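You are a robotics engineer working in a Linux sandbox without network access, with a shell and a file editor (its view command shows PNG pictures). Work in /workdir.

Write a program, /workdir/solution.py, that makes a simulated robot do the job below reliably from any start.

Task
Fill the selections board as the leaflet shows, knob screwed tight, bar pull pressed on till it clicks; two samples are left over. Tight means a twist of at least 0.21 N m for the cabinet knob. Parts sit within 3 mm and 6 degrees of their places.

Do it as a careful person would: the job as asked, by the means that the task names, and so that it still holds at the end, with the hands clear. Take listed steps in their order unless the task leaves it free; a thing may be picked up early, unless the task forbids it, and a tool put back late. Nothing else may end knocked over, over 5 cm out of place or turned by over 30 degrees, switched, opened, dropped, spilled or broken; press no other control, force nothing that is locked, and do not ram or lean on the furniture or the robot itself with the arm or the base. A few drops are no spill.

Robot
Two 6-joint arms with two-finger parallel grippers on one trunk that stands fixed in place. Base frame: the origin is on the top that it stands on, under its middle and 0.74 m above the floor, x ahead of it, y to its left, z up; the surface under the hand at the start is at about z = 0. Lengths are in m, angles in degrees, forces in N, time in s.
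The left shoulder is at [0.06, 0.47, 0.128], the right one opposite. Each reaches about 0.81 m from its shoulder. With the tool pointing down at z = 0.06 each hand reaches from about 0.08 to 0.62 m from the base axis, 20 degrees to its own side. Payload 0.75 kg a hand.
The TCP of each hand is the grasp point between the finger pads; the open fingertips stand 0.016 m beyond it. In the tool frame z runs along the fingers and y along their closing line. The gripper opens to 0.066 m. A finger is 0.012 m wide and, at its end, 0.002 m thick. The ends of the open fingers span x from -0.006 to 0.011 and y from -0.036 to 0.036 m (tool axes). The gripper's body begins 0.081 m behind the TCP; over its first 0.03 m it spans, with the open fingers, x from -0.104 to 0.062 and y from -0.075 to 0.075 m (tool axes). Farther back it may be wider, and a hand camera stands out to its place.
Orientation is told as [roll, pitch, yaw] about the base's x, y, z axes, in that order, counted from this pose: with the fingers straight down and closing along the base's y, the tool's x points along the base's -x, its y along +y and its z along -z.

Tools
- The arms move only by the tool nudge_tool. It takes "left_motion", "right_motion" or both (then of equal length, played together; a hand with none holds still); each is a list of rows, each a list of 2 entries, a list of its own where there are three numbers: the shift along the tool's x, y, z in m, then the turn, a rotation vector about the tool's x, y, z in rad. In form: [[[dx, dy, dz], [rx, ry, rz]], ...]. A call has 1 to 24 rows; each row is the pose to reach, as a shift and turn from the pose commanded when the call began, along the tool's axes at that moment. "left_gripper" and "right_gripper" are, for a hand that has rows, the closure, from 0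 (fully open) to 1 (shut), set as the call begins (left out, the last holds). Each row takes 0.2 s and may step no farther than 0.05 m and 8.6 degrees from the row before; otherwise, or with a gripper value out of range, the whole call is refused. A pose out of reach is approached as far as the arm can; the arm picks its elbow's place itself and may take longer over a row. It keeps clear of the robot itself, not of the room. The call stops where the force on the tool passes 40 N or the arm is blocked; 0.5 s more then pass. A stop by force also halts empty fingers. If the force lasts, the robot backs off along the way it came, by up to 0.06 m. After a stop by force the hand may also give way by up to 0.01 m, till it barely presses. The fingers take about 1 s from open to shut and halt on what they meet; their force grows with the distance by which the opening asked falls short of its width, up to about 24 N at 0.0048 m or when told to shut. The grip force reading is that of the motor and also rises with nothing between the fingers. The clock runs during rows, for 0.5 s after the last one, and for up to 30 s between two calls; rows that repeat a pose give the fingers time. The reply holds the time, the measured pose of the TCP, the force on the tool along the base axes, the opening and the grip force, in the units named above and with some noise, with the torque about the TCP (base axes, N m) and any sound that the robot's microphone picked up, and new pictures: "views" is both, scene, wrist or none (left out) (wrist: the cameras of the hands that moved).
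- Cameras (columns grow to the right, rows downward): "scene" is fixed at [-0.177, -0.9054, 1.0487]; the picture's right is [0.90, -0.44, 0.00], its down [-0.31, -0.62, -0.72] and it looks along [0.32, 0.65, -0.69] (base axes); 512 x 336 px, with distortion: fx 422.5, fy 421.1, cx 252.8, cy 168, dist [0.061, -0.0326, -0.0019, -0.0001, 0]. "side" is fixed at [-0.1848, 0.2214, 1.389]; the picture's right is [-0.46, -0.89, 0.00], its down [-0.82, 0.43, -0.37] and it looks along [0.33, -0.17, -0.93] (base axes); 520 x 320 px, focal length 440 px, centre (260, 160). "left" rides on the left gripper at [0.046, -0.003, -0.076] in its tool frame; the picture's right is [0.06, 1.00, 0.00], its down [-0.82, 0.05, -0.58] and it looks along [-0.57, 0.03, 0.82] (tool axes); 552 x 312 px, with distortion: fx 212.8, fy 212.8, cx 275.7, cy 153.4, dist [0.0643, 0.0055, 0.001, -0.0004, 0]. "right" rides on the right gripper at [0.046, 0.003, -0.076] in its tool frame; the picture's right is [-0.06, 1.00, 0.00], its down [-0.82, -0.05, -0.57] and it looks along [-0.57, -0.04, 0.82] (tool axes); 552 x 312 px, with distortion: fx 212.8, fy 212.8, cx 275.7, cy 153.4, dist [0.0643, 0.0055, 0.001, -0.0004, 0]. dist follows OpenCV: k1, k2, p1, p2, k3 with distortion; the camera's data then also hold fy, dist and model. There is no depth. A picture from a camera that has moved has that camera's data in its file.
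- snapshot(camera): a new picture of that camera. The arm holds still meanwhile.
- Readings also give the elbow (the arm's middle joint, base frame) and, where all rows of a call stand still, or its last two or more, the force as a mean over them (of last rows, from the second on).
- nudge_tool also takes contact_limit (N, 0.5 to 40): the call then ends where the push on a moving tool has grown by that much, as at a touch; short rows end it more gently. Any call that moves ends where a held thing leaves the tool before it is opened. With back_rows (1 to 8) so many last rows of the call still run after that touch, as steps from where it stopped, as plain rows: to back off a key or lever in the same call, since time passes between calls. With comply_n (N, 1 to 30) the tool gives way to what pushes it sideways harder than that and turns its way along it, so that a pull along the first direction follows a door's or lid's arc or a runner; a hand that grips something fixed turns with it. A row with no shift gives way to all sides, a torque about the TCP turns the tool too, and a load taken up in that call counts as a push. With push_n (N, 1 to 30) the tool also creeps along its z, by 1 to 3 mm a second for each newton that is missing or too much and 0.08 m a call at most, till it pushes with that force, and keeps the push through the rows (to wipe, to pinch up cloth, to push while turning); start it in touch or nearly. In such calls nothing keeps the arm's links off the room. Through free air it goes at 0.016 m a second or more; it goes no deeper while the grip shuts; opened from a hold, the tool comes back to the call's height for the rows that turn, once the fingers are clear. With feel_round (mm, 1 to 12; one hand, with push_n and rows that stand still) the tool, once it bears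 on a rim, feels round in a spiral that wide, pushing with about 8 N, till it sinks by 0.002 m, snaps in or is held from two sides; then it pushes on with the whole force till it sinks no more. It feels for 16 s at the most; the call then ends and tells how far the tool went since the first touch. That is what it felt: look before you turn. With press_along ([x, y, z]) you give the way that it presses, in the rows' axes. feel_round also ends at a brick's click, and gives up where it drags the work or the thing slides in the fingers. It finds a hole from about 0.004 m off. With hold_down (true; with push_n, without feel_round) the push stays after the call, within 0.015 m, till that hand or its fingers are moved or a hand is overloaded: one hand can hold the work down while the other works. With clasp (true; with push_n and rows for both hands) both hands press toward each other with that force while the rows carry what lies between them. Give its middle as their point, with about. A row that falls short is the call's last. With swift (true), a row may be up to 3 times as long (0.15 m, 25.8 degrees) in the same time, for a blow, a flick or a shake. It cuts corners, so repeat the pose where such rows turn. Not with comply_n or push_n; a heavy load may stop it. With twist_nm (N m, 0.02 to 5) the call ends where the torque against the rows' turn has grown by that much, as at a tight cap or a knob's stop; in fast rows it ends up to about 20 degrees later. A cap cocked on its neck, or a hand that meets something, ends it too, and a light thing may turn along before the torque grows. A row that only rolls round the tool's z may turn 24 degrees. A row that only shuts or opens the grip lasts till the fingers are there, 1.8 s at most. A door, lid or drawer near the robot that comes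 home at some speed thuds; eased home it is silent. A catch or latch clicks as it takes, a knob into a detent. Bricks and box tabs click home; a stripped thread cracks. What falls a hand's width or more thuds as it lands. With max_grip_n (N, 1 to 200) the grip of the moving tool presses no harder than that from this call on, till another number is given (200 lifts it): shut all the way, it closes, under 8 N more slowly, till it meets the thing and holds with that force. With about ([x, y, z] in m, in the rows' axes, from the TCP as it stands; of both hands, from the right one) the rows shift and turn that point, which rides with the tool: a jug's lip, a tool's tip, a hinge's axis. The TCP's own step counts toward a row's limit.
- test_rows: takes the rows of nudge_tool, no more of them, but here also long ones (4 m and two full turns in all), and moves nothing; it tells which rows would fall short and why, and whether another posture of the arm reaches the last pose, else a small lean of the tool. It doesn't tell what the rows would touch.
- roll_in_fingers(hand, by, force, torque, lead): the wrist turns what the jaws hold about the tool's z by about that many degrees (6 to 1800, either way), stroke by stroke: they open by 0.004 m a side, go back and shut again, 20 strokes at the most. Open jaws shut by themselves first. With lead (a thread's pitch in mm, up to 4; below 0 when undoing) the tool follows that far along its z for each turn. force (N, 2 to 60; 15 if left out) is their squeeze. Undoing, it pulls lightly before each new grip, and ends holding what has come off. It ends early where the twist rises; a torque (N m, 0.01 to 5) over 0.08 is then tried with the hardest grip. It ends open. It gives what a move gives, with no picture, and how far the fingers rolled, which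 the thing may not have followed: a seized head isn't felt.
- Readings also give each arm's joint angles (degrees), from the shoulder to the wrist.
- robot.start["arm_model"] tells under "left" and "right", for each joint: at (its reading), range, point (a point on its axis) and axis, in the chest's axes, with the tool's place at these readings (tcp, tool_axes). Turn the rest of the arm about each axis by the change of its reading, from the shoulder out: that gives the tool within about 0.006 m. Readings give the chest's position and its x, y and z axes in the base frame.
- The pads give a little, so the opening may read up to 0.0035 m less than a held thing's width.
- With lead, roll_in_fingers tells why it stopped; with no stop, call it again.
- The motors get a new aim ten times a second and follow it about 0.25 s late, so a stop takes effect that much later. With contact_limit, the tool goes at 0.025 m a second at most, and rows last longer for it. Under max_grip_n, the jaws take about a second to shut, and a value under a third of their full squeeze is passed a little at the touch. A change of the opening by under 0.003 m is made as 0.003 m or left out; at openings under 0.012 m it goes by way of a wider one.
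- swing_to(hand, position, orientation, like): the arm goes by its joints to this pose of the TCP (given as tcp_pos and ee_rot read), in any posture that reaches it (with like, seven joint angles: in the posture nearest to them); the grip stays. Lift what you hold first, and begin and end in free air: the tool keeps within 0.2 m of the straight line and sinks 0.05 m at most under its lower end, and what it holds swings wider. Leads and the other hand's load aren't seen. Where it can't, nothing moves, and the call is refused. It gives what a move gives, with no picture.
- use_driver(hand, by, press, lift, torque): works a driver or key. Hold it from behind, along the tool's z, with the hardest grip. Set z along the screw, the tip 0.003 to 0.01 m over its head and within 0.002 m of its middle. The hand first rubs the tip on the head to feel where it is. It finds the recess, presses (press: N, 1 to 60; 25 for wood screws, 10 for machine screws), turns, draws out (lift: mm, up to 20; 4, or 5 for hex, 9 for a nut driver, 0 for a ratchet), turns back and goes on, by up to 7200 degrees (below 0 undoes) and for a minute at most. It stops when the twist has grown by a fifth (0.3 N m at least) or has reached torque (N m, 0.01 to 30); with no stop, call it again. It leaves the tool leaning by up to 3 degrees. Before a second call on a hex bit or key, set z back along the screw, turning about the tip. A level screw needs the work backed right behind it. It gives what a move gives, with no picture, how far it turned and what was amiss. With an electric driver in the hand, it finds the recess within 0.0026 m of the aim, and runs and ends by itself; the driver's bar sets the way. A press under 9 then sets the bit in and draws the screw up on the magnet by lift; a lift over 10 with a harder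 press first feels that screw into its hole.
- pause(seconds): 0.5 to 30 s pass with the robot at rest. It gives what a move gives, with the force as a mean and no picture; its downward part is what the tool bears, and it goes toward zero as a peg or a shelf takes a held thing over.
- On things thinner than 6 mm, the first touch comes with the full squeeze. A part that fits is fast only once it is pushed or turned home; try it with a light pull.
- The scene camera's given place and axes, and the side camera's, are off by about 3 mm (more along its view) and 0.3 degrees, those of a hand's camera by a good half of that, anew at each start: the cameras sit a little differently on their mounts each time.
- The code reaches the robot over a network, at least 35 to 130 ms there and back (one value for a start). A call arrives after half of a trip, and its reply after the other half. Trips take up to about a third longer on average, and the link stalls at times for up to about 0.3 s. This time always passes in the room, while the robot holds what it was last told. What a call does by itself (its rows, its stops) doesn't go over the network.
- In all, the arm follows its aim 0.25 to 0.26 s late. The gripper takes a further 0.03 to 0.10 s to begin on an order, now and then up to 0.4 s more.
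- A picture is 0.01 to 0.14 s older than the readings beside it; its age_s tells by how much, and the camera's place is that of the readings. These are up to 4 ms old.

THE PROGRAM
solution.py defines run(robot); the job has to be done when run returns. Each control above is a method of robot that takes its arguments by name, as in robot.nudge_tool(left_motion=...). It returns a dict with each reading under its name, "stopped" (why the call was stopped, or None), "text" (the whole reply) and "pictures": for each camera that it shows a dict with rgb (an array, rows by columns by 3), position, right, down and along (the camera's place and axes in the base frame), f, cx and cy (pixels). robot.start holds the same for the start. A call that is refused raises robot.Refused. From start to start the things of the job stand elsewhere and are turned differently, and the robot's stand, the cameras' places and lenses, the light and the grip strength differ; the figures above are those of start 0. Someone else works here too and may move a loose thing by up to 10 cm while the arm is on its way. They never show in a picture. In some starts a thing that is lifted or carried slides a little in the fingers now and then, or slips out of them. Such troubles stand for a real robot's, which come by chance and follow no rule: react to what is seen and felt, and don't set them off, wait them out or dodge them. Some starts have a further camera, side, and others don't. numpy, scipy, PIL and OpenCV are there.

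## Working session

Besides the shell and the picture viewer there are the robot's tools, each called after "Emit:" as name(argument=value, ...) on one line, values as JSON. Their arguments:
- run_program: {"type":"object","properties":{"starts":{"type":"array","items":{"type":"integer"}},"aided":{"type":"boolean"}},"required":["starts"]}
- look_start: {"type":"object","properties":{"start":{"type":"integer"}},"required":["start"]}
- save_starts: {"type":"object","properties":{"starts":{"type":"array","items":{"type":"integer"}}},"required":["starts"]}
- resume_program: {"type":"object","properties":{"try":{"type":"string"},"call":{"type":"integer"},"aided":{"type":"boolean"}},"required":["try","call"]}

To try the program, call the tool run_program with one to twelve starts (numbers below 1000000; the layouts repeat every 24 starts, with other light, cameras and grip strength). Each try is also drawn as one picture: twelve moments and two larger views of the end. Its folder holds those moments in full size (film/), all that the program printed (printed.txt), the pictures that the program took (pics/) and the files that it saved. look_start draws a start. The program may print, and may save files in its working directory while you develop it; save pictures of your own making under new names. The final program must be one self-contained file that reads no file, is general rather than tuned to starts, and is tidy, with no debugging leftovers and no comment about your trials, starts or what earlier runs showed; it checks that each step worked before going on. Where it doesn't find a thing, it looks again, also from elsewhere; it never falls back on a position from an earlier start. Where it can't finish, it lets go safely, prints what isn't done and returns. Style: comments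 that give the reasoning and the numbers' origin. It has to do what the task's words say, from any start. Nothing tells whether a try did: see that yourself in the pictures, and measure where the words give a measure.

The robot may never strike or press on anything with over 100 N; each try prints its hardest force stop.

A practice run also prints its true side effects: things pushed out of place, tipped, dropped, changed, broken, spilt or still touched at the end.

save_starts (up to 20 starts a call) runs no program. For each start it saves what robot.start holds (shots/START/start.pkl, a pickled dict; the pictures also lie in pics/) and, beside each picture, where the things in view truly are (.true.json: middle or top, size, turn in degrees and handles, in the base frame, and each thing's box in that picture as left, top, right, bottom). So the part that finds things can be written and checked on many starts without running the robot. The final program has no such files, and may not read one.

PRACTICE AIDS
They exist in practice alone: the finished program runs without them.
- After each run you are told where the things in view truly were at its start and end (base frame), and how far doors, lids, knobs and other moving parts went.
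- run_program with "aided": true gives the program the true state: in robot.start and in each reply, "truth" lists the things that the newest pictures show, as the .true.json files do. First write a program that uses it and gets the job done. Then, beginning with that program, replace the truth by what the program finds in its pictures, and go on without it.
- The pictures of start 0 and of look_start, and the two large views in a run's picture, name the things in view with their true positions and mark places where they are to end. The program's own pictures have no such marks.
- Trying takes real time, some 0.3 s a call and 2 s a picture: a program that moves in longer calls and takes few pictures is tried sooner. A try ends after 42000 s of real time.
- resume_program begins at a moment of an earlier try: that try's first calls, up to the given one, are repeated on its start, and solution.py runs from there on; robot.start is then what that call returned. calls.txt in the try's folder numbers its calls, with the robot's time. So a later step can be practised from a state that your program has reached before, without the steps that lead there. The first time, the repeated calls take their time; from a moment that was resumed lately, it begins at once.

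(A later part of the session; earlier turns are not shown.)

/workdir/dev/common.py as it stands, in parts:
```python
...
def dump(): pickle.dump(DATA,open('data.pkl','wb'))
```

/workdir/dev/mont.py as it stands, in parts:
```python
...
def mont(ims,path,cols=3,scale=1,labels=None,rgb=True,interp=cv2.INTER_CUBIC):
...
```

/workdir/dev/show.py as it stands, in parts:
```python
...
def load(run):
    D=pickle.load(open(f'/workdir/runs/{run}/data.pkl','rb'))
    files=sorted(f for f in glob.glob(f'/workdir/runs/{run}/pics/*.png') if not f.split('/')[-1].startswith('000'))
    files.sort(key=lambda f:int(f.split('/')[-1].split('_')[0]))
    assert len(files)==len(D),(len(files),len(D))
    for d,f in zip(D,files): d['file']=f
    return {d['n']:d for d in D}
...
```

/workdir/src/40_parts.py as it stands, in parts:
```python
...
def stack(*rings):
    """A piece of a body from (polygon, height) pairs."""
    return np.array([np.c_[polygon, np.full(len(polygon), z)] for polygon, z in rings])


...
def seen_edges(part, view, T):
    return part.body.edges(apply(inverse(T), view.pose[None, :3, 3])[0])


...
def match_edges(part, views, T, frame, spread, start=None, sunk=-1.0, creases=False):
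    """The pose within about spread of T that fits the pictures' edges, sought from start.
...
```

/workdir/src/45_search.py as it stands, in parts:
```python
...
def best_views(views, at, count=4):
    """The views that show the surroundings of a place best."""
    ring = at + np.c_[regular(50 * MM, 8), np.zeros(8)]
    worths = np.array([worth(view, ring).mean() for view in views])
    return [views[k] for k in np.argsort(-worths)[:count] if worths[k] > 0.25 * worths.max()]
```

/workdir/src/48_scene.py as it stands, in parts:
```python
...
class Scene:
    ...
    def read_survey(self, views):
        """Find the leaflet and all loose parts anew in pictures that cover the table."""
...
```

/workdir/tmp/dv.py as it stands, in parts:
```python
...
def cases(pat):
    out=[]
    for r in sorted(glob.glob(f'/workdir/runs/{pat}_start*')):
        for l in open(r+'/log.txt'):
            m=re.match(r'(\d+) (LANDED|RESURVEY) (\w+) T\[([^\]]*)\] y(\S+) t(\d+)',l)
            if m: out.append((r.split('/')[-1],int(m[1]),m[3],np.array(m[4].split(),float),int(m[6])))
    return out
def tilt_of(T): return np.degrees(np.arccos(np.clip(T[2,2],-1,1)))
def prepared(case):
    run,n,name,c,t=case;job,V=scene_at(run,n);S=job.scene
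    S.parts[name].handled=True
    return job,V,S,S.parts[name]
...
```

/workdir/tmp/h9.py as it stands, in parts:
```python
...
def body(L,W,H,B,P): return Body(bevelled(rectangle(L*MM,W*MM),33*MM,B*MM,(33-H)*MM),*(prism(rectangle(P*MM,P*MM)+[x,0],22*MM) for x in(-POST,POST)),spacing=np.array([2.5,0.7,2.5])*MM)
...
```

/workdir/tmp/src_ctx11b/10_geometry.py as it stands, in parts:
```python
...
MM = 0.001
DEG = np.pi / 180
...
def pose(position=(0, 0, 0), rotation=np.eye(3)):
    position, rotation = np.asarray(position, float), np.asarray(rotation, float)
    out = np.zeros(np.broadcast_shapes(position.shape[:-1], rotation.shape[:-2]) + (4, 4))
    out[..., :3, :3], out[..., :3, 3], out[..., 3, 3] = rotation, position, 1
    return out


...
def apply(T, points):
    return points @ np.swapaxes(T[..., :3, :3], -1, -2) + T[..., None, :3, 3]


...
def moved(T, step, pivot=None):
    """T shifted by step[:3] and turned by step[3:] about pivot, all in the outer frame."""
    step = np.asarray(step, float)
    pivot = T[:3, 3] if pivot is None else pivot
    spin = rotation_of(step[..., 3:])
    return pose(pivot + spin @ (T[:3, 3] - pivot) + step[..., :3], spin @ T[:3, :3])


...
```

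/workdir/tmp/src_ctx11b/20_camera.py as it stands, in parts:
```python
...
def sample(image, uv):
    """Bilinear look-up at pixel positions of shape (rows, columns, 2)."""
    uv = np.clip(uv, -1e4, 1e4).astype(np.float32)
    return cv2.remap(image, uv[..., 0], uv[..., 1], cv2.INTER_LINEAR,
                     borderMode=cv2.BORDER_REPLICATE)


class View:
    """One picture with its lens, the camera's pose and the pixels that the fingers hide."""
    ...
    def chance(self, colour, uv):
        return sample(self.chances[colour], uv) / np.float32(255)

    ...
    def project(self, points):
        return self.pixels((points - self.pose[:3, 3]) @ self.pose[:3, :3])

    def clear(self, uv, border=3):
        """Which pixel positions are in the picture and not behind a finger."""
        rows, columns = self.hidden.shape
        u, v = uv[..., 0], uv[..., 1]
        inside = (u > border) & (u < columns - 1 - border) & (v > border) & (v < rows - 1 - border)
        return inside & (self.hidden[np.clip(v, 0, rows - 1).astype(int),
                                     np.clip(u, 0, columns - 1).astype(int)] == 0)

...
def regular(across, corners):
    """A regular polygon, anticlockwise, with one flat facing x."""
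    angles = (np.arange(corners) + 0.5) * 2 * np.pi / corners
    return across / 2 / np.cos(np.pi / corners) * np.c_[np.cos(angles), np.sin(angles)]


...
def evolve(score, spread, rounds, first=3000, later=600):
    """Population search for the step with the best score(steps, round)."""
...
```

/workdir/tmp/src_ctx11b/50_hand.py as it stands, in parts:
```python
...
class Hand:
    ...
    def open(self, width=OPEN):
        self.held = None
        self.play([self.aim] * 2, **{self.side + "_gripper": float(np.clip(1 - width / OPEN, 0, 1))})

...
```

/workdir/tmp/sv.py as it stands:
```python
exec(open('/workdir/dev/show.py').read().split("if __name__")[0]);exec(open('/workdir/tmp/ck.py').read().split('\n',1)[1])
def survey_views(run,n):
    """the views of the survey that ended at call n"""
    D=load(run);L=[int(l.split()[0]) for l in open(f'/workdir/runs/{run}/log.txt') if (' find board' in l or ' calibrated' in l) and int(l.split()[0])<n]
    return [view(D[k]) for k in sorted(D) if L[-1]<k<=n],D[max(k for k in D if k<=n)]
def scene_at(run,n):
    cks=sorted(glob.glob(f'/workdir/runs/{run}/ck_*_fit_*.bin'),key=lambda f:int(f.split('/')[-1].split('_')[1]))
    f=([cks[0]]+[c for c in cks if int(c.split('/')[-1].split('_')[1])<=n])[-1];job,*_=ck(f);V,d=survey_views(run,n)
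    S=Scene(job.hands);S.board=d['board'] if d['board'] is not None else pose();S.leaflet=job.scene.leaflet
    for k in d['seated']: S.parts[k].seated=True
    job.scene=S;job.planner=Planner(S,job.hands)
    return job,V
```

View /workdir/tmp/a.png

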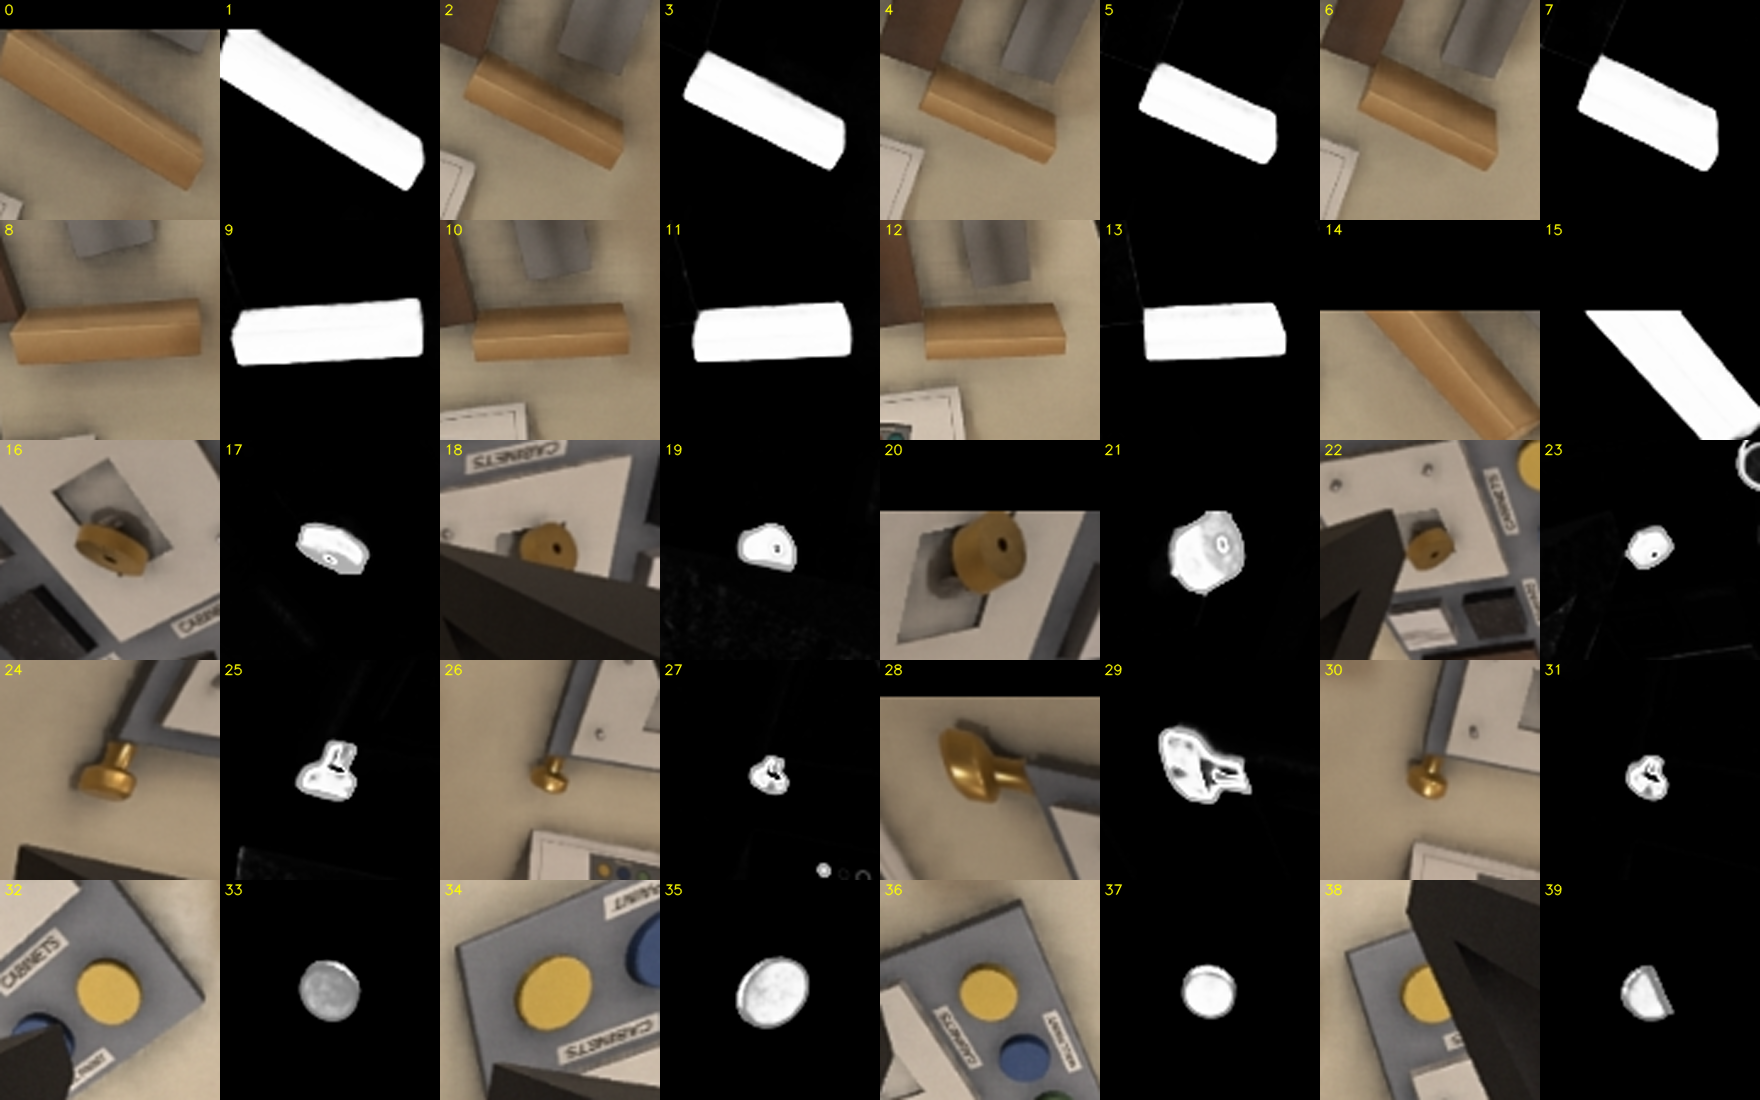

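```bash
cd /workdir && sed -n 1,104p src/10_geometry.py; sed -n 1,75p src/20_camera.py
```

```text
"""Fill the selections board as its leaflet shows.

The recesses leave 0.4 mm a side, while the arms are millimetres and degrees off what they read.
So everything rests on the hand cameras, and on fitting known shapes to their pictures:

1. Each arm looks at the board from several sides, which tells its own and its camera's errors.
2. Both survey the table and find the loose parts and the leaflet by colour and outline.
3. In the leaflet's order, each part is looked at again, taken, measured in the fingers against
   the board, lowered in, and seen to be seated. The pull is first stood up on the table.
4. The knob is screwed down stroke by stroke till the wrist's twist tells that it is tight, and
   the pull is pressed till it is heard to snap.

Whenever a step fails, what is held is put back and the table is surveyed anew. The sizes of
the parts and of the board were measured in the hand cameras' pictures.
"""
import cv2
import numpy as np
from scipy.spatial.transform import Rotation

MM = 0.001
DEG = np.pi / 180
UP = np.array([0.0, 0.0, 1.0])
TOOL_DOWN = np.diag([-1.0, 1.0, -1.0])  # the tool's axes at roll = pitch = yaw = 0


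# --------------------------------------------------------------------------------------
# Geometry. A pose is a 4 x 4 matrix; most helpers also take stacks of them.
# --------------------------------------------------------------------------------------
def pose(position=(0, 0, 0), rotation=np.eye(3)):
    position, rotation = np.asarray(position, float), np.asarray(rotation, float)
    out = np.zeros(np.broadcast_shapes(position.shape[:-1], rotation.shape[:-2]) + (4, 4))
    out[..., :3, :3], out[..., :3, 3], out[..., 3, 3] = rotation, position, 1
    return out


def inverse(T):
    back = np.swapaxes(T[..., :3, :3], -1, -2)
    return pose(-(back @ T[..., :3, 3:])[..., 0], back)


def apply(T, points):
    return points @ np.swapaxes(T[..., :3, :3], -1, -2) + T[..., None, :3, 3]


def turn(axis, angle):
    """Rotation about axis 0, 1 or 2."""
    c, s = np.cos(angle), np.sin(angle)
    i, j = (axis + 1) % 3, (axis + 2) % 3
    out = np.zeros(np.shape(angle) + (3, 3))
    out[..., axis, axis] = 1
    out[..., i, i], out[..., i, j], out[..., j, i], out[..., j, j] = c, -s, s, c
    return out


def rotation_of(vector):
    return Rotation.from_rotvec(vector).as_matrix()


def vector_of(rotation):
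    return Rotation.from_matrix(rotation).as_rotvec()


def moved(T, step, pivot=None):
    """T shifted by step[:3] and turned by step[3:] about pivot, all in the outer frame."""
    step = np.asarray(step, float)
    pivot = T[:3, 3] if pivot is None else pivot
    spin = rotation_of(step[..., 3:])
    return pose(pivot + spin @ (T[:3, 3] - pivot) + step[..., :3], spin @ T[:3, :3])


def shifted(T, shift):
    return pose(T[:3, 3] + shift, T[:3, :3])


def difference(A, B):
    """The step for which moved(B, step) is A."""
    spin = A[..., :3, :3] @ np.swapaxes(B[..., :3, :3], -1, -2)
    return np.concatenate([A[..., :3, 3] - B[..., :3, 3], vector_of(spin)], axis=-1)


def flat_pose(x, y, z, yaw):
    return pose(np.stack(np.broadcast_arrays(x, y, z), axis=-1), turn(2, yaw))


def yaw_of(T):
    return np.arctan2(T[1, 0], T[0, 0])


def tool_axes(yaw, lean=0.0):
    """Fingers down, yawed, then leaning toward the side that the hand's camera looks to."""
    return turn(2, yaw) @ turn(1, -lean) @ TOOL_DOWN


def wrap(angle, period=2 * np.pi):
    return (angle + period / 2) % period - period / 2


def unit(v):
    return v / (np.linalg.norm(v, axis=-1, keepdims=True) + 1e-12)


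class Chain:
    """Closed-form kinematics of one arm: turret, two links in a plane, spherical wrist."""

# --------------------------------------------------------------------------------------
# Pictures, and fitting the edges of a known shape to them
# --------------------------------------------------------------------------------------
def sample(image, uv):
    """Bilinear look-up at pixel positions of shape (rows, columns, 2)."""
    uv = np.clip(uv, -1e4, 1e4).astype(np.float32)
    return cv2.remap(image, uv[..., 0], uv[..., 1], cv2.INTER_LINEAR,
                     borderMode=cv2.BORDER_REPLICATE)


class View:
    """One picture with its lens, the camera's pose and the pixels that the fingers hide."""

    def __init__(self, picture):
        self.rgb = np.asarray(picture["rgb"])
        axes = np.array([picture["right"], picture["down"], picture["along"]], float).T
        self.read = pose(picture["position"], Rotation.from_matrix(axes).as_matrix())
        self.pose = self.read
        self.focal = np.array([picture["f"], picture.get("fy", picture["f"])], float)
        self.centre = np.array([picture["cx"], picture["cy"]], float)
        self.dist = np.array(picture.get("dist", np.zeros(5)), float)
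        self.hidden = np.zeros(self.rgb.shape[:2], np.uint8)
        self.chances = {}  # of each colour at each pixel, in bytes: a survey holds 270 such images

    def chance(self, colour, uv):
        return sample(self.chances[colour], uv) / np.float32(255)

    def logs(self):
        """Log brightness, warmth (red over blue) and greenness: shade changes only the first."""
        r, g, b = np.moveaxis(np.log(self.rgb.astype(np.float32) + 6), -1, 0)
        return np.dstack([(r + g + b) / 3, r - b, g - (r + b) / 2])

    def pixels(self, local):
        """Pixel positions of points in the camera's frame."""
        xy = np.clip(local[..., :2] / np.maximum(local[..., 2:], 1e-4), -2.5, 2.5)
        x, y = xy[..., 0], xy[..., 1]
        k1, k2, p1, p2, k3 = self.dist
        r = x * x + y * y
        gain = 1 + r * (k1 + r * (k2 + r * k3))
        return self.centre + self.focal * np.stack(
            [x * gain + 2 * p1 * x * y + p2 * (r + 2 * x * x),
             y * gain + 2 * p2 * x * y + p1 * (r + 2 * y * y)], axis=-1)

    def project(self, points):
        return self.pixels((points - self.pose[:3, 3]) @ self.pose[:3, :3])

    def clear(self, uv, border=3):
        """Which pixel positions are in the picture and not behind a finger."""
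        rows, columns = self.hidden.shape
        u, v = uv[..., 0], uv[..., 1]
        inside = (u > border) & (u < columns - 1 - border) & (v > border) & (v < rows - 1 - border)
        return inside & (self.hidden[np.clip(v, 0, rows - 1).astype(int),
                                     np.clip(u, 0, columns - 1).astype(int)] == 0)

    def normals(self, T, edges):
        """Pixels of the edges of a body at T in the camera's frame, and their normals."""
        local = apply(T, edges.points)
        uv = self.pixels(local)
        along = self.pixels(local + 0.1 * MM * edges.tangents @ T[:3, :3].T) - uv
        across = self.pixels(local + 0.1 * MM * edges.outward @ T[:3, :3].T) - uv
        normal = unit(along[:, ::-1] * [1, -1])
        return uv, normal * np.sign((normal * across).sum(axis=1, keepdims=True))


class Edges:
    """Points on a body's edges, each with the edge's direction, a side and a label."""

    def __init__(self, points, tangents, outward, labels=0):
        self.points = np.asarray(points, float)
        self.tangents = np.broadcast_to(tangents, self.points.shape)
        self.outward = np.broadcast_to(outward, self.points.shape)
        self.labels = np.broadcast_to(labels, len(self.points))

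    def __len__(self):
        return len(self.points)
```

```bash
cd /workdir && grep -n -A22 "^def evolve" src/*.py | cut -d- -f3- | cut -c1-130; cat > tmp/new.py <<'EOF'
class Patches:
    """The patches of a part's colour round a place in several views, cut out and scaled alike."""

    SIZE = 64

    def __init__(self, part, views, at):
        self.part, self.cuts = part, []
        cells = np.stack(np.meshgrid(*[np.arange(self.SIZE)] * 2), axis=-1)
        for view in views:
            depth = (at - view.pose[:3, 3]) @ view.pose[:3, 2]
            pitch = 2 * (1.3 * part.body.radius + 10 * MM) / depth * view.focal[0] / self.SIZE
            corner = view.project(at) - pitch * self.SIZE / 2
            uv = corner + pitch * cells
            shown = np.float32(view.clear(uv))
            self.cuts.append((view, corner, pitch, np.dstack([shown * view.chance(part.colour, uv), shown])))

    def matches(self, poses):
        """For each pose, the share that the part's silhouettes and the patches have in common."""
        common, united = np.zeros((2, len(poses)))
        for view, corner, pitch, cut in self.cuts:
            pieces = [np.int32(16 * (view.project(apply(poses, corners)) - corner) / pitch)
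                      for corners in self.part.body.pieces]
            whole = cut[..., 0].sum()
            for k, outlines in enumerate(zip(*pieces)):
                mask = np.zeros(cut.shape[:2], np.uint8)
                for outline in outlines:
                    cv2.fillConvexPoly(mask, cv2.convexHull(outline), 1, shift=4)
                coloured, area = mask.ravel() @ cut.reshape(-1, 2)
                common[k] += coloured
                united[k] += whole + area - coloured
        return common / (united + 1)

    def refined(self, T, reach, tilt):
        middle = apply(T, self.part.body.middle[None])[0]
        step = evolve(lambda steps, _: self.matches(moved(T, steps, middle)), np.repeat([reach, tilt], 3), 6, 200, 120)
        T = moved(T, step, middle)
        return self.matches(T[None])[0], T


def fit_tumbled(part, views, near):
    at = apply(near, part.body.middle[None])[0]
    patches = Patches(part, views, at)
    axes = Rotation.random(1200, random_state=0).as_matrix()
    poses = pose(at - axes @ part.body.middle, axes)
    starts = poses[np.argsort(-patches.matches(poses))[:5]]
    tries = [patches.refined(T, 5 * MM, 15 * DEG) for T in [near, *starts]]
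    best = max(tries, key=lambda entry: entry[0])
    return patches.refined(best[1], 2 * MM, 6 * DEG), patches.matches(near[None])[0], tries
EOF
cat > tmp/dv3.py <<'EOF'
exec(open('/workdir/tmp/dv.py').read().split("if __name__")[0]);exec(open('/workdir/tmp/new.py').read())
def cached(case):
    f=f'/workdir/tmp/cache/{case[0]}_{case[1]}.pkl'
    if os.path.exists(f): return pickle.load(open(f,'rb'))
    run,n,name,c,t=case;job,V,S,p=prepared(case);p.handled=False
    S.parts={k:q for k,q in S.parts.items() if q.seated or k==name};S.read_survey(V)
    cand=sorted([(s,T) for s,q,T in S.candidates],key=lambda e:-e[0])
    near=[e for e in cand if np.linalg.norm(apply(e[1],p.body.middle[None])[0]*1000-c)<30]
    views=best_views(V,c/1000)
    for v in views: v.chances={p.colour:v.chances[p.colour]};v.opponents=np.float16(v.opponents)
    out=dict(cand=cand,near=near,views=[v.__dict__ for v in views],board=S.board);pickle.dump(out,open(f,'wb'));return out
def views_of(K):
    V=[]
    for d in K['views']:
        v=View.__new__(View);v.__dict__.update(d);v.opponents=np.float32(v.opponents);V.append(v)
    return V
def terr(name,T,t):
    tl=tilt_of(T);return tl-t if name in('knob','pull') else min(tl,180-tl)-min(t,180-t)
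def one(case):
    run,n,name,c,t=case;K=cached(case);p=PARTS[name];V=views_of(K)
    if not K['near']: return f'{run[-3:]} {n} {name} t{t} no candidate',True
    s0,T0=K['near'][0];t0=time.time();(s,T),m0,tries=fit_tumbled(p,V,T0);dt=time.time()-t0
    e=apply(T,p.body.middle[None])[0]*1000-c;e0=apply(T0,p.body.middle[None])[0]*1000-c
    return f'{run[-3:]} {n:4} {name:9} t{t:<3} usual s{s0:.2f}{"" if K["cand"][0][0]==s0 else "*"} iou{m0:.2f} e{np.linalg.norm(e0):.0f} dt{terr(name,T0,t):.0f} | iou{s:.2f} e{np.linalg.norm(e):.0f} dt{terr(name,T,t):.0f} dir{np.degrees(np.arctan2(T[1,2],T[0,2])):.0f} {dt:.0f}s',np.linalg.norm(e)>4 or abs(terr(name,T,t))>10
if __name__=='__main__':
    os.makedirs('/workdir/tmp/cache',exist_ok=True)
    C=[c for c in cases(os.environ.get('PAT','049')) if eval(sys.argv[1] if len(sys.argv)>1 else 'True',dict(name=c[2],t=c[4],run=c[0],n=c[1],c=c[3]))]
    with Pool(2) as P: R=P.map(one,C,1)
    open('/workdir/tmp/dv3.txt','w').write('\n'.join(('BAD ' if b else '    ')+l for l,b in R)+'\n');print(sum(r[1] for r in R),'bad of',len(R))
EOF
export OMP_NUM_THREADS=1 OPENBLAS_NUM_THREADS=1; time timeout 570 python3 tmp/dv3.py "name=='knob' or 20<t<160 and name!='pull'"; cat tmp/dv3.txt
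```

```text
src/20_camera.py:135:def evolve(score, spread, rounds, first=3000, later=600):
    """Population search for the step with the best score(steps, round)."""
    random = np.random.default_rng(0)
    steps = random.normal(size=(first, len(spread))) * spread
    steps[0] = 0
    for number in range(rounds):
        prior = 0.003 * ((steps / spread) ** 2).sum(axis=1)
        elite = steps[np.argsort(prior - score(steps, number))[:40]]
        a, b, c = elite[random.integers(len(elite), size=(3, later))]
        noise = random.normal(size=a.shape) * spread * 0.05 * 0.8**number
        steps = np.vstack([elite, a + 0.45 * (b - c) + noise])
    return elite[0]


10 bad of 44
    200  883 teal      t90  usual s1.18 iou0.65 e10 dt-90 | iou0.83 e2 dt-4 dir160 0s
    200  971 teal      t90  usual s1.10 iou0.57 e8 dt-90 | iou0.80 e3 dt-5 dir161 0s
BAD 200 1547 yellow    t90  usual s1.34 iou0.60 e9 dt-90 | iou0.80 e8 dt-9 dir31 1s
    200 1943 knob      t67  usual s1.77 iou0.78 e1 dt2 | iou0.78 e1 dt6 dir-112 1s
    200 2008 knob      t67  usual s1.73 iou0.77 e1 dt2 | iou0.78 e2 dt6 dir-116 1s
    200 2073 knob      t67  usual s1.70 iou0.77 e1 dt2 | iou0.77 e2 dt5 dir-114 1s
    200 2138 knob      t67  usual s1.81 iou0.78 e1 dt2 | iou0.78 e1 dt5 dir-112 1s
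    200 2203 knob      t67  usual s1.74 iou0.77 e1 dt2 | iou0.78 e1 dt4 dir-113 1s
    201  178 oak       t90  usual s0.98 iou0.72 e18 dt-90 | iou0.92 e4 dt-3 dir172 0s
BAD 201  243 oak       t90  usual s0.66 iou0.54 e23 dt-90 | iou0.92 e4 dt-4 dir-7 0s
    201  308 oak       t90  usual s1.09 iou0.73 e11 dt-90 | iou0.92 e3 dt-3 dir172 0s
BAD 201  391 oak       t90  usual s1.02 iou0.75 e16 dt-90 | iou0.93 e4 dt-5 dir174 0s
    201  474 oak       t90  usual s1.18 iou0.77 e7 dt-90 | iou0.93 e2 dt-4 dir174 0s
BAD 201 1899 yellow    t26  usual s1.65 iou0.73 e1 dt-0 | iou0.76 e0 dt14 dir-11 1s
    201 2013 backplate t46  usual s0.93 iou0.67 e4 dt-18 | iou0.79 e2 dt2 dir138 0s
    201 2130 backplate t46  usual s1.00 iou0.67 e5 dt-21 | iou0.80 e2 dt2 dir138 0s
    201 2205 backplate t46  usual s0.93 iou0.63 e6 dt-18 | iou0.77 e2 dt0 dir138 0s
    201 2280 backplate t46  usual s1.28 iou0.64 e5 dt-20 | iou0.75 e2 dt-1 dir138 0s
    201 2399 backplate t46  usual s1.00* iou0.67 e5 dt-20 | iou0.79 e2 dt2 dir137 0s
BAD 201 2488 knob      t67  usual s1.43 iou0.61 e3 dt2 | iou0.66 e5 dt56 dir-123 1s
    201 2572 knob      t69  usual s1.49 iou0.65 e2 dt2 | iou0.65 e1 dt-3 dir-0 1s
    201 2637 knob      t69  usual s1.59 iou0.66 e4 dt1 | iou0.67 e2 dt-7 dir-0 1s
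    201 2721 knob      t69  usual s1.52 iou0.65 e3 dt-0 | iou0.65 e3 dt-3 dir1 1s
    201 2820 knob      t69  usual s1.57 iou0.73 e2 dt0 | iou0.73 e1 dt7 dir-58 1s
BAD 202  803 orange    t90  usual s1.21 iou0.64 e3 dt-90 | iou0.78 e5 dt-13 dir178 0s
    202 1543 knob      t180 usual s1.07* iou0.54 e2 dt-111 | iou0.67 e1 dt-8 dir73 1s
    202 1623 knob      t67  usual s1.75 iou0.55 e0 dt2 | iou0.55 e1 dt-1 dir-113 1s
BAD 203  787 teal      t90  usual s0.97 iou0.55 e14 dt-90 | iou0.76 e6 dt-4 dir139 0s
BAD 203 1701 knob      t180 usual s1.25* iou0.66 e6 dt-180 | iou0.67 e6 dt-164 dir-112 1s
    203 1785 knob      t67  usual s1.64 iou0.71 e1 dt2 | iou0.71 e3 dt-1 dir88 1s
    203 1870 knob      t67  usual s1.72 iou0.73 e1 dt2 | iou0.73 e2 dt-2 dir90 1s
    203 1953 knob      t67  usual s1.68 iou0.72 e1 dt2 | iou0.72 e2 dt-3 dir89 1s
    203 2038 knob      t67  usual s1.67 iou0.70 e1 dt2 | iou0.70 e1 dt-2 dir89 1s
    204 1935 knob      t69  usual s1.67 iou0.71 e1 dt0 | iou0.71 e1 dt0 dir-83 1s
    204 2015 knob      t69  usual s1.69 iou0.74 e1 dt0 | iou0.74 e1 dt-3 dir-86 1s
    204 2098 knob      t69  usual s1.72 iou0.71 e1 dt0 | iou0.71 e1 dt4 dir-84 1s
    204 2182 knob      t69  usual s1.65 iou0.70 e1 dt0 | iou0.70 e1 dt0 dir-83 1s
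    204 2266 knob      t69  usual s1.70 iou0.74 e1 dt0 | iou0.74 e1 dt-3 dir-86 1s
BAD 205  494 marble    t21  usual s1.78 iou0.73 e0 dt-1 | iou0.74 e4 dt16 dir-105 0s
    205 1412 backplate t90  usual s0.64* iou0.47 e5 dt-19 | iou0.61 e3 dt-5 dir177 0s
BAD 205 1492 backplate t146 usual s0.97 iou0.41 e10 dt-34 | iou0.42 e9 dt10 dir93 0s
    205 1607 knob      t0   usual s1.81 iou0.80 e1 dt0 | iou0.80 e0 dt2 dir65 1s
    205 1688 knob      t67  usual s1.90 iou0.79 e2 dt2 | iou0.80 e2 dt-0 dir-178 1s
    205 1786 knob      t67  usual s1.89 iou0.75 e1 dt2 | iou0.75 e2 dt3 dir-177 1s
real	2m52.277s
user	5m32.306s
sys	0m2.089s
```

```bash
cd /workdir && cat > tmp/new.py <<'EOF'
ER=float(os.environ.get('ER',1))
class Patches:
    """The patches of a part's colour round a place in several views, cut out and scaled alike."""

    SIZE = 80

    def __init__(self, part, views, at):
        self.part, self.cuts = part, []
        cells = np.stack(np.meshgrid(*[np.arange(self.SIZE)] * 2), axis=-1)
        for view in views:
            depth = (at - view.pose[:3, 3]) @ view.pose[:3, 2]
            pitch = 2 * (1.3 * part.body.radius + 10 * MM) / depth * view.focal[0] / self.SIZE
            corner = view.project(at) - pitch * self.SIZE / 2
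            uv = corner + pitch * cells
            shown = np.float32(view.clear(uv))
            patch = cv2.morphologyEx(view.chances[part.colour], cv2.MORPH_CLOSE, np.ones((3, 3), np.uint8))
            patch = np.min([sample(patch, uv + step) for step in regular(2 * ER, 8)], axis=0) / np.float32(255)
            self.cuts.append((view, corner, pitch, np.dstack([shown * patch, shown])))

    def matches(self, poses):
        """For each pose, the share that the part's silhouettes and the patches have in common."""
        common, united = np.zeros((2, len(poses)))
        for view, corner, pitch, cut in self.cuts:
            pieces = [np.int32(16 * (view.project(apply(poses, corners)) - corner) / pitch)
                      for corners in self.part.body.pieces]
            whole = cut[..., 0].sum()
            for k, outlines in enumerate(zip(*pieces)):
                mask = np.zeros(cut.shape[:2], np.uint8)
                for outline in outlines:
                    cv2.fillConvexPoly(mask, cv2.convexHull(outline), 1, shift=4)
                coloured, area = mask.ravel() @ cut.reshape(-1, 2)
                common[k] += coloured
                united[k] += whole + area - coloured
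        return common / (united + 1)

    def refined(self, T, reach, tilt):
        middle = apply(T, self.part.body.middle[None])[0]
        step = evolve(lambda steps, _: 3*self.matches(moved(T, steps, middle)), np.repeat([reach, tilt], 3), 8, 200, 120)
        T = moved(T, step, middle)
        return self.matches(T[None])[0], T


def fit_tumbled(part, views, near):
    at = apply(near, part.body.middle[None])[0]
    patches = Patches(part, views, at)
    axes = Rotation.random(1200, random_state=0).as_matrix()
    poses = pose(at - axes @ part.body.middle, axes)
    starts = poses[np.argsort(-patches.matches(poses))[:8]]
    tries = []
    for T in [near, *starts]:
        T = patches.refined(T, 6 * MM, 15 * DEG)[1]
        T, share = match_edges(part, views, T, pose(apply(T, part.body.middle[None])[0]), np.repeat([3*MM, 8*DEG], 3), creases=True)
        tries.append((2*patches.matches(T[None])[0] + share, T))
    best = max(tries, key=lambda entry: entry[0])
    return (patches.matches(best[1][None])[0],best[1]), patches.matches(near[None])[0], tries
EOF
export OMP_NUM_THREADS=1 OPENBLAS_NUM_THREADS=1; time timeout 570 python3 tmp/dv3.py "name=='knob' or 20<t<160 and name!='pull'"; cat tmp/dv3.txt
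```

```text
4 bad of 44
    200  883 teal      t90  usual s1.18 iou0.59 e10 dt-90 | iou0.75 e1 dt-2 dir-18 1s
    200  971 teal      t90  usual s1.10 iou0.51 e8 dt-90 | iou0.72 e1 dt-2 dir161 1s
    200 1547 yellow    t90  usual s1.34 iou0.50 e9 dt-90 | iou0.62 e2 dt-1 dir-151 1s
    200 1943 knob      t67  usual s1.77 iou0.66 e1 dt2 | iou0.66 e1 dt1 dir-113 1s
    200 2008 knob      t67  usual s1.73 iou0.66 e1 dt2 | iou0.65 e1 dt0 dir-114 1s
    200 2073 knob      t67  usual s1.70 iou0.65 e1 dt2 | iou0.64 e1 dt0 dir-114 1s
    200 2138 knob      t67  usual s1.81 iou0.66 e1 dt2 | iou0.66 e1 dt1 dir-114 2s
    200 2203 knob      t67  usual s1.74 iou0.65 e1 dt2 | iou0.65 e2 dt0 dir-114 1s
    201  178 oak       t90  usual s0.98 iou0.65 e18 dt-90 | iou0.82 e0 dt-1 dir171 1s
    201  243 oak       t90  usual s0.66 iou0.50 e23 dt-90 | iou0.82 e0 dt-1 dir171 1s
    201  308 oak       t90  usual s1.09 iou0.68 e11 dt-90 | iou0.82 e1 dt-1 dir-8 1s
    201  391 oak       t90  usual s1.02 iou0.70 e16 dt-90 | iou0.85 e0 dt-1 dir-6 1s
    201  474 oak       t90  usual s1.18 iou0.70 e7 dt-90 | iou0.83 e1 dt-1 dir-5 1s
    201 1899 yellow    t26  usual s1.65 iou0.65 e1 dt-0 | iou0.65 e1 dt1 dir-1 1s
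    201 2013 backplate t46  usual s0.93 iou0.57 e4 dt-18 | iou0.68 e1 dt-1 dir138 1s
    201 2130 backplate t46  usual s1.00 iou0.56 e5 dt-21 | iou0.66 e0 dt-1 dir-42 1s
    201 2205 backplate t46  usual s0.93 iou0.54 e6 dt-18 | iou0.65 e1 dt-1 dir138 1s
    201 2280 backplate t46  usual s1.28 iou0.58 e5 dt-20 | iou0.67 e1 dt-1 dir137 1s
    201 2399 backplate t46  usual s1.00* iou0.56 e5 dt-20 | iou0.66 e1 dt-0 dir-42 1s
BAD 201 2488 knob      t67  usual s1.43 iou0.53 e3 dt2 | iou0.60 e5 dt57 dir-121 2s
    201 2572 knob      t69  usual s1.49 iou0.53 e2 dt2 | iou0.54 e2 dt-2 dir1 2s
    201 2637 knob      t69  usual s1.59 iou0.55 e4 dt1 | iou0.55 e3 dt-1 dir2 2s
    201 2721 knob      t69  usual s1.52 iou0.54 e3 dt-0 | iou0.54 e2 dt-2 dir1 2s
    201 2820 knob      t69  usual s1.57 iou0.66 e2 dt0 | iou0.66 e1 dt-0 dir-57 1s
    202  803 orange    t90  usual s1.21 iou0.55 e3 dt-90 | iou0.61 e2 dt-2 dir7 1s
    202 1543 knob      t180 usual s1.07* iou0.47 e2 dt-111 | iou0.56 e2 dt-2 dir47 2s
    202 1623 knob      t67  usual s1.75 iou0.51 e0 dt2 | iou0.51 e1 dt0 dir-115 2s
    203  787 teal      t90  usual s0.97 iou0.49 e14 dt-90 | iou0.69 e1 dt-1 dir141 1s
BAD 203 1701 knob      t180 usual s1.25* iou0.59 e6 dt-180 | iou0.60 e5 dt-35 dir-12 2s
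    203 1785 knob      t67  usual s1.64 iou0.67 e1 dt2 | iou0.66 e2 dt0 dir87 2s
    203 1870 knob      t67  usual s1.72 iou0.69 e1 dt2 | iou0.68 e1 dt-1 dir85 2s
    203 1953 knob      t67  usual s1.68 iou0.69 e1 dt2 | iou0.68 e1 dt0 dir87 2s
    203 2038 knob      t67  usual s1.67 iou0.65 e1 dt2 | iou0.64 e1 dt-0 dir86 2s
    204 1935 knob      t69  usual s1.67 iou0.66 e1 dt0 | iou0.66 e1 dt0 dir-84 2s
    204 2015 knob      t69  usual s1.69 iou0.70 e1 dt0 | iou0.70 e1 dt1 dir-84 2s
    204 2098 knob      t69  usual s1.72 iou0.65 e1 dt0 | iou0.65 e1 dt1 dir-84 2s
    204 2182 knob      t69  usual s1.65 iou0.65 e1 dt0 | iou0.65 e1 dt0 dir-84 2s
    204 2266 knob      t69  usual s1.70 iou0.70 e1 dt0 | iou0.70 e2 dt1 dir-84 2s
BAD 205  494 marble    t21  usual s1.78 iou0.66 e0 dt-1 | iou0.68 e5 dt18 dir-110 1s
    205 1412 backplate t90  usual s0.64* iou0.39 e5 dt-19 | iou0.51 e0 dt-1 dir-2 1s
BAD 205 1492 backplate t146 usual s0.97 iou0.35 e10 dt-34 | iou0.37 e11 dt3 dir-78 1s
    205 1607 knob      t0   usual s1.81 iou0.73 e1 dt0 | iou0.73 e1 dt1 dir12 2s
    205 1688 knob      t67  usual s1.90 iou0.73 e2 dt2 | iou0.73 e2 dt-0 dir-177 1s
    205 1786 knob      t67  usual s1.89 iou0.67 e1 dt2 | iou0.67 e1 dt0 dir-177 1s
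real	0m32.270s
user	1m1.796s
sys	0m0.782s
```

```bash
cd /workdir && export OMP_NUM_THREADS=1 OPENBLAS_NUM_THREADS=1; for e in 0 0.4; do ER=$e python3 tmp/dv3.py "name=='knob' or 20<t<160 and name!='pull'"; grep -E "BAD|1943|2572|1543|1701|1547| 803|2488" tmp/dv3.txt; done; cat > tmp/dv4.py <<'EOF'
exec(open('/workdir/tmp/dv3.py').read().split("if __name__")[0])
C={(c[0][-3:],c[1]):c for c in cases('049')};ims=[]
for key in sys.argv[1:]:
    case=C[key[:3],int(key[4:])];K=cached(case);p=PARTS[case[2]];V=views_of(K);(s,T),m0,tries=fit_tumbled(p,V,K['near'][0][1])
    print(key,[(round(s,2),round(tilt_of(T))) for s,T in tries])
    P=Patches(p,V,case[3]/1000)
    for v,corner,pitch,cut in (P.cuts*4)[:4]:
        uv=corner+pitch/3*np.stack(np.meshgrid(*[np.arange(240)]*2),-1)
        for im in (sample(v.rgb,uv),np.repeat(cv2.resize(np.uint8(cut[...,0]*255),(240,240))[...,None],3,2)):
            e=seen_edges(p,v,T)
            for q in (v.project(apply(T,e.points))-corner)/pitch*3: cv2.circle(im,tuple(int(x) for x in q),1,(255,0,0),-1)
            ims.append(im)
mont(ims,'/workdir/tmp/a.png',8)
EOF
ER=0 python3 tmp/dv4.py 201:2488 203:1701 202:1543 205:494
```

```text
3 bad of 44
    200 1547 yellow    t90  usual s1.34 iou0.61 e9 dt-90 | iou0.77 e2 dt-1 dir29 1s
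    200 1943 knob      t67  usual s1.77 iou0.79 e1 dt2 | iou0.79 e1 dt0 dir-113 2s
BAD 201 2488 knob      t67  usual s1.43 iou0.66 e3 dt2 | iou0.71 e5 dt58 dir-119 2s
    201 2572 knob      t69  usual s1.49 iou0.70 e2 dt2 | iou0.70 e2 dt1 dir3 2s
    202  803 orange    t90  usual s1.21 iou0.65 e3 dt-90 | iou0.72 e3 dt-1 dir8 1s
    202 1543 knob      t180 usual s1.07* iou0.59 e2 dt-111 | iou0.73 e1 dt-2 dir57 2s
BAD 203 1701 knob      t180 usual s1.25* iou0.70 e6 dt-180 | iou0.70 e5 dt-46 dir-26 2s
BAD 205 1492 backplate t146 usual s0.97 iou0.41 e10 dt-34 | iou0.41 e10 dt-17 dir143 1s
3 bad of 44
    200 1547 yellow    t90  usual s1.34 iou0.57 e9 dt-90 | iou0.71 e3 dt-1 dir29 1s
    200 1943 knob      t67  usual s1.77 iou0.75 e1 dt2 | iou0.74 e1 dt0 dir-114 2s
BAD 201 2488 knob      t67  usual s1.43 iou0.61 e3 dt2 | iou0.67 e5 dt57 dir-122 2s
    201 2572 knob      t69  usual s1.49 iou0.64 e2 dt2 | iou0.64 e2 dt0 dir2 2s
    202  803 orange    t90  usual s1.21 iou0.61 e3 dt-90 | iou0.67 e2 dt-2 dir-172 1s
    202 1543 knob      t180 usual s1.07* iou0.54 e2 dt-111 | iou0.67 e2 dt-2 dir58 2s
BAD 203 1701 knob      t180 usual s1.25* iou0.67 e6 dt-180 | iou0.68 e5 dt-56 dir-22 2s
BAD 205 1492 backplate t146 usual s0.97 iou0.39 e10 dt-34 | iou0.40 e9 dt4 dir106 1sTraceback (most recent call last):
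  File "/workdir/tmp/dv4.py", line 1, in <module>
    exec(open('/workdir/tmp/dv3.py').read().split("if __name__")[0])
    ~~~~^^^^^^^^^^^^^^^^^^^^^^^^^^^^^^^^^^^^^^^^^^^^^^^^^^^^^^^^^^^^
  File "<string>", line 1
    exec(open('/workdir/tmp/dv.py').read().split("
                                                 ^
SyntaxError: unterminated string literal (detected at line 1)
```

View /workdir/tmp/a.png

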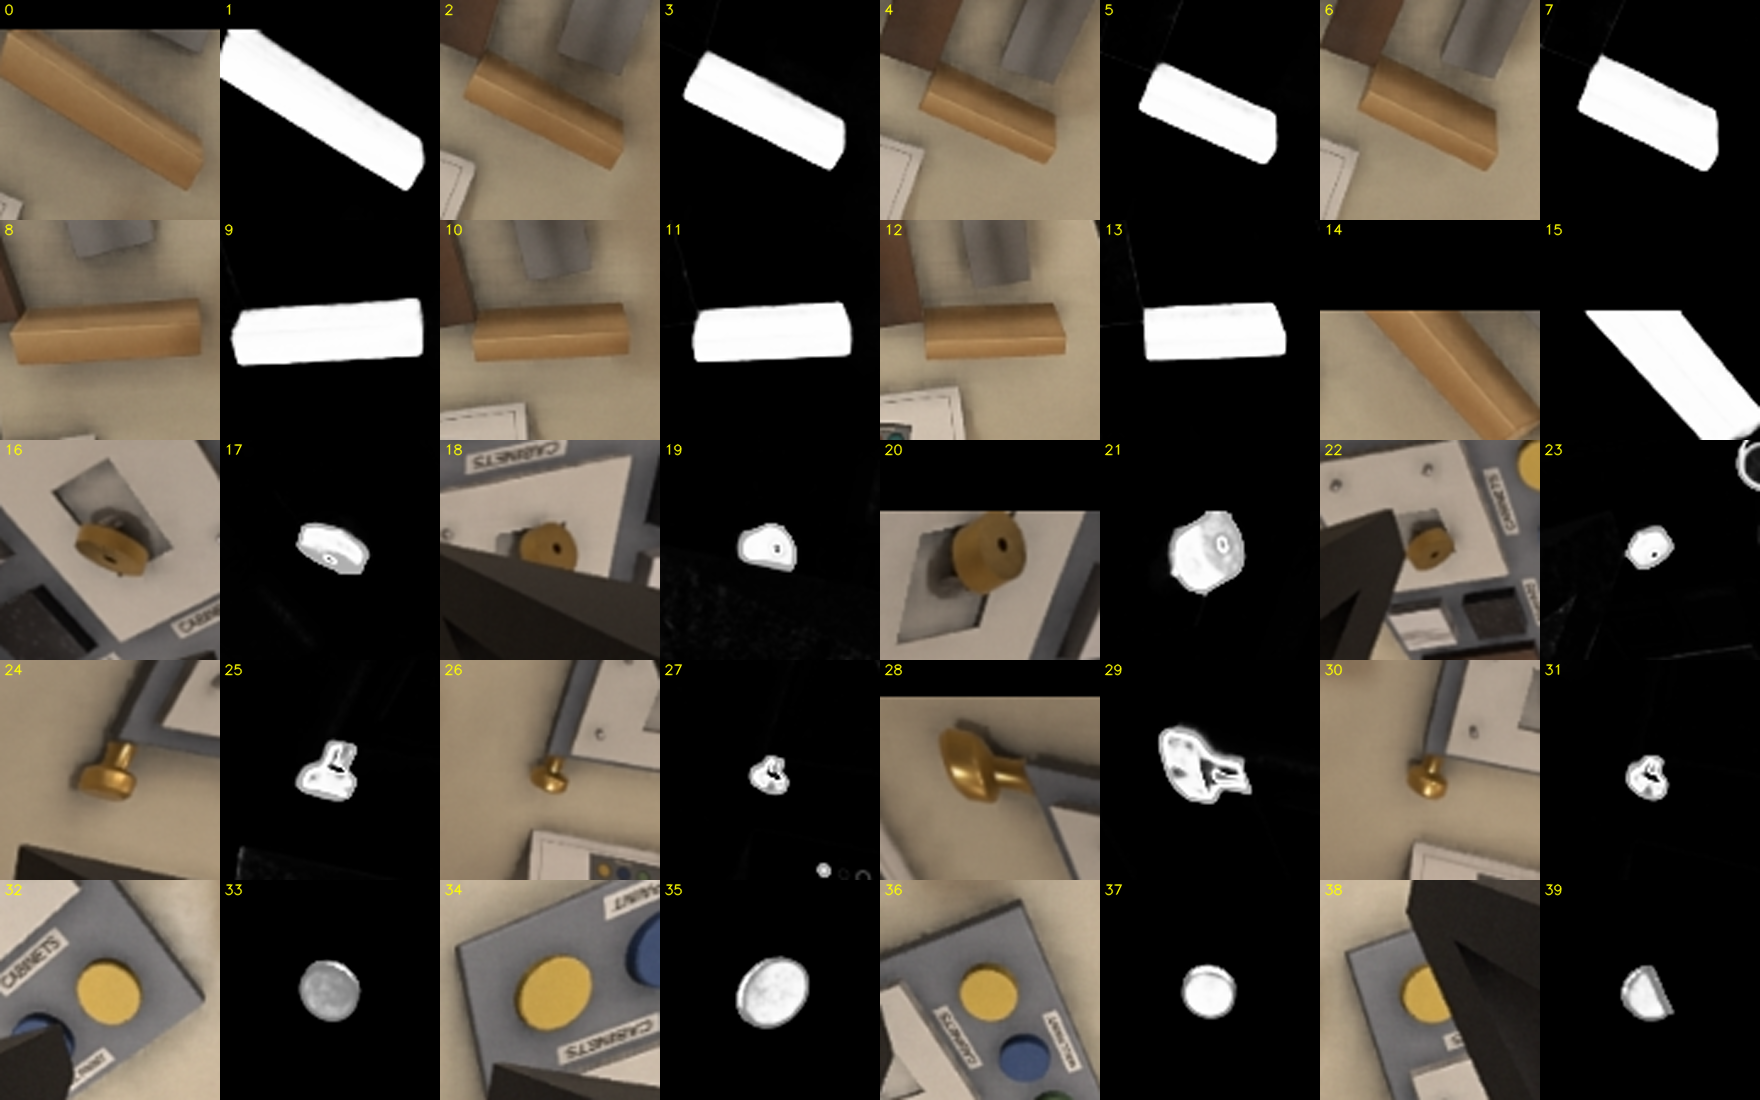

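```bash
cd /workdir && sed -i "1s/.*/exec(open('\/workdir\/tmp\/dv3.py').read().rsplit('if __name__',1)[0])/" tmp/dv4.py && ER=0 python3 tmp/dv4.py 201:2488 203:1701 202:1543
```

```text
201:2488 [(np.float64(1.94), 123), (np.float64(1.92), 123), (np.float64(1.91), 123), (np.float64(1.93), 123), (np.float64(1.94), 125), (np.float64(1.92), 124), (np.float64(1.94), 123), (np.float64(1.92), 123), (np.float64(1.91), 123)]
203:1701 [(np.float64(2.09), 19), (np.float64(2.07), 11), (np.float64(2.07), 21), (np.float64(2.08), 21), (np.float64(2.07), 17), (np.float64(2.11), 136), (np.float64(2.09), 21), (np.float64(2.09), 127), (np.float64(2.12), 134)]
202:1543 [(np.float64(2.18), 21), (np.float64(2.26), 167), (np.float64(2.27), 164), (np.float64(2.35), 178), (np.float64(2.36), 178), (np.float64(2.25), 169), (np.float64(2.36), 178), (np.float64(2.35), 178), (np.float64(2.35), 178)]
```

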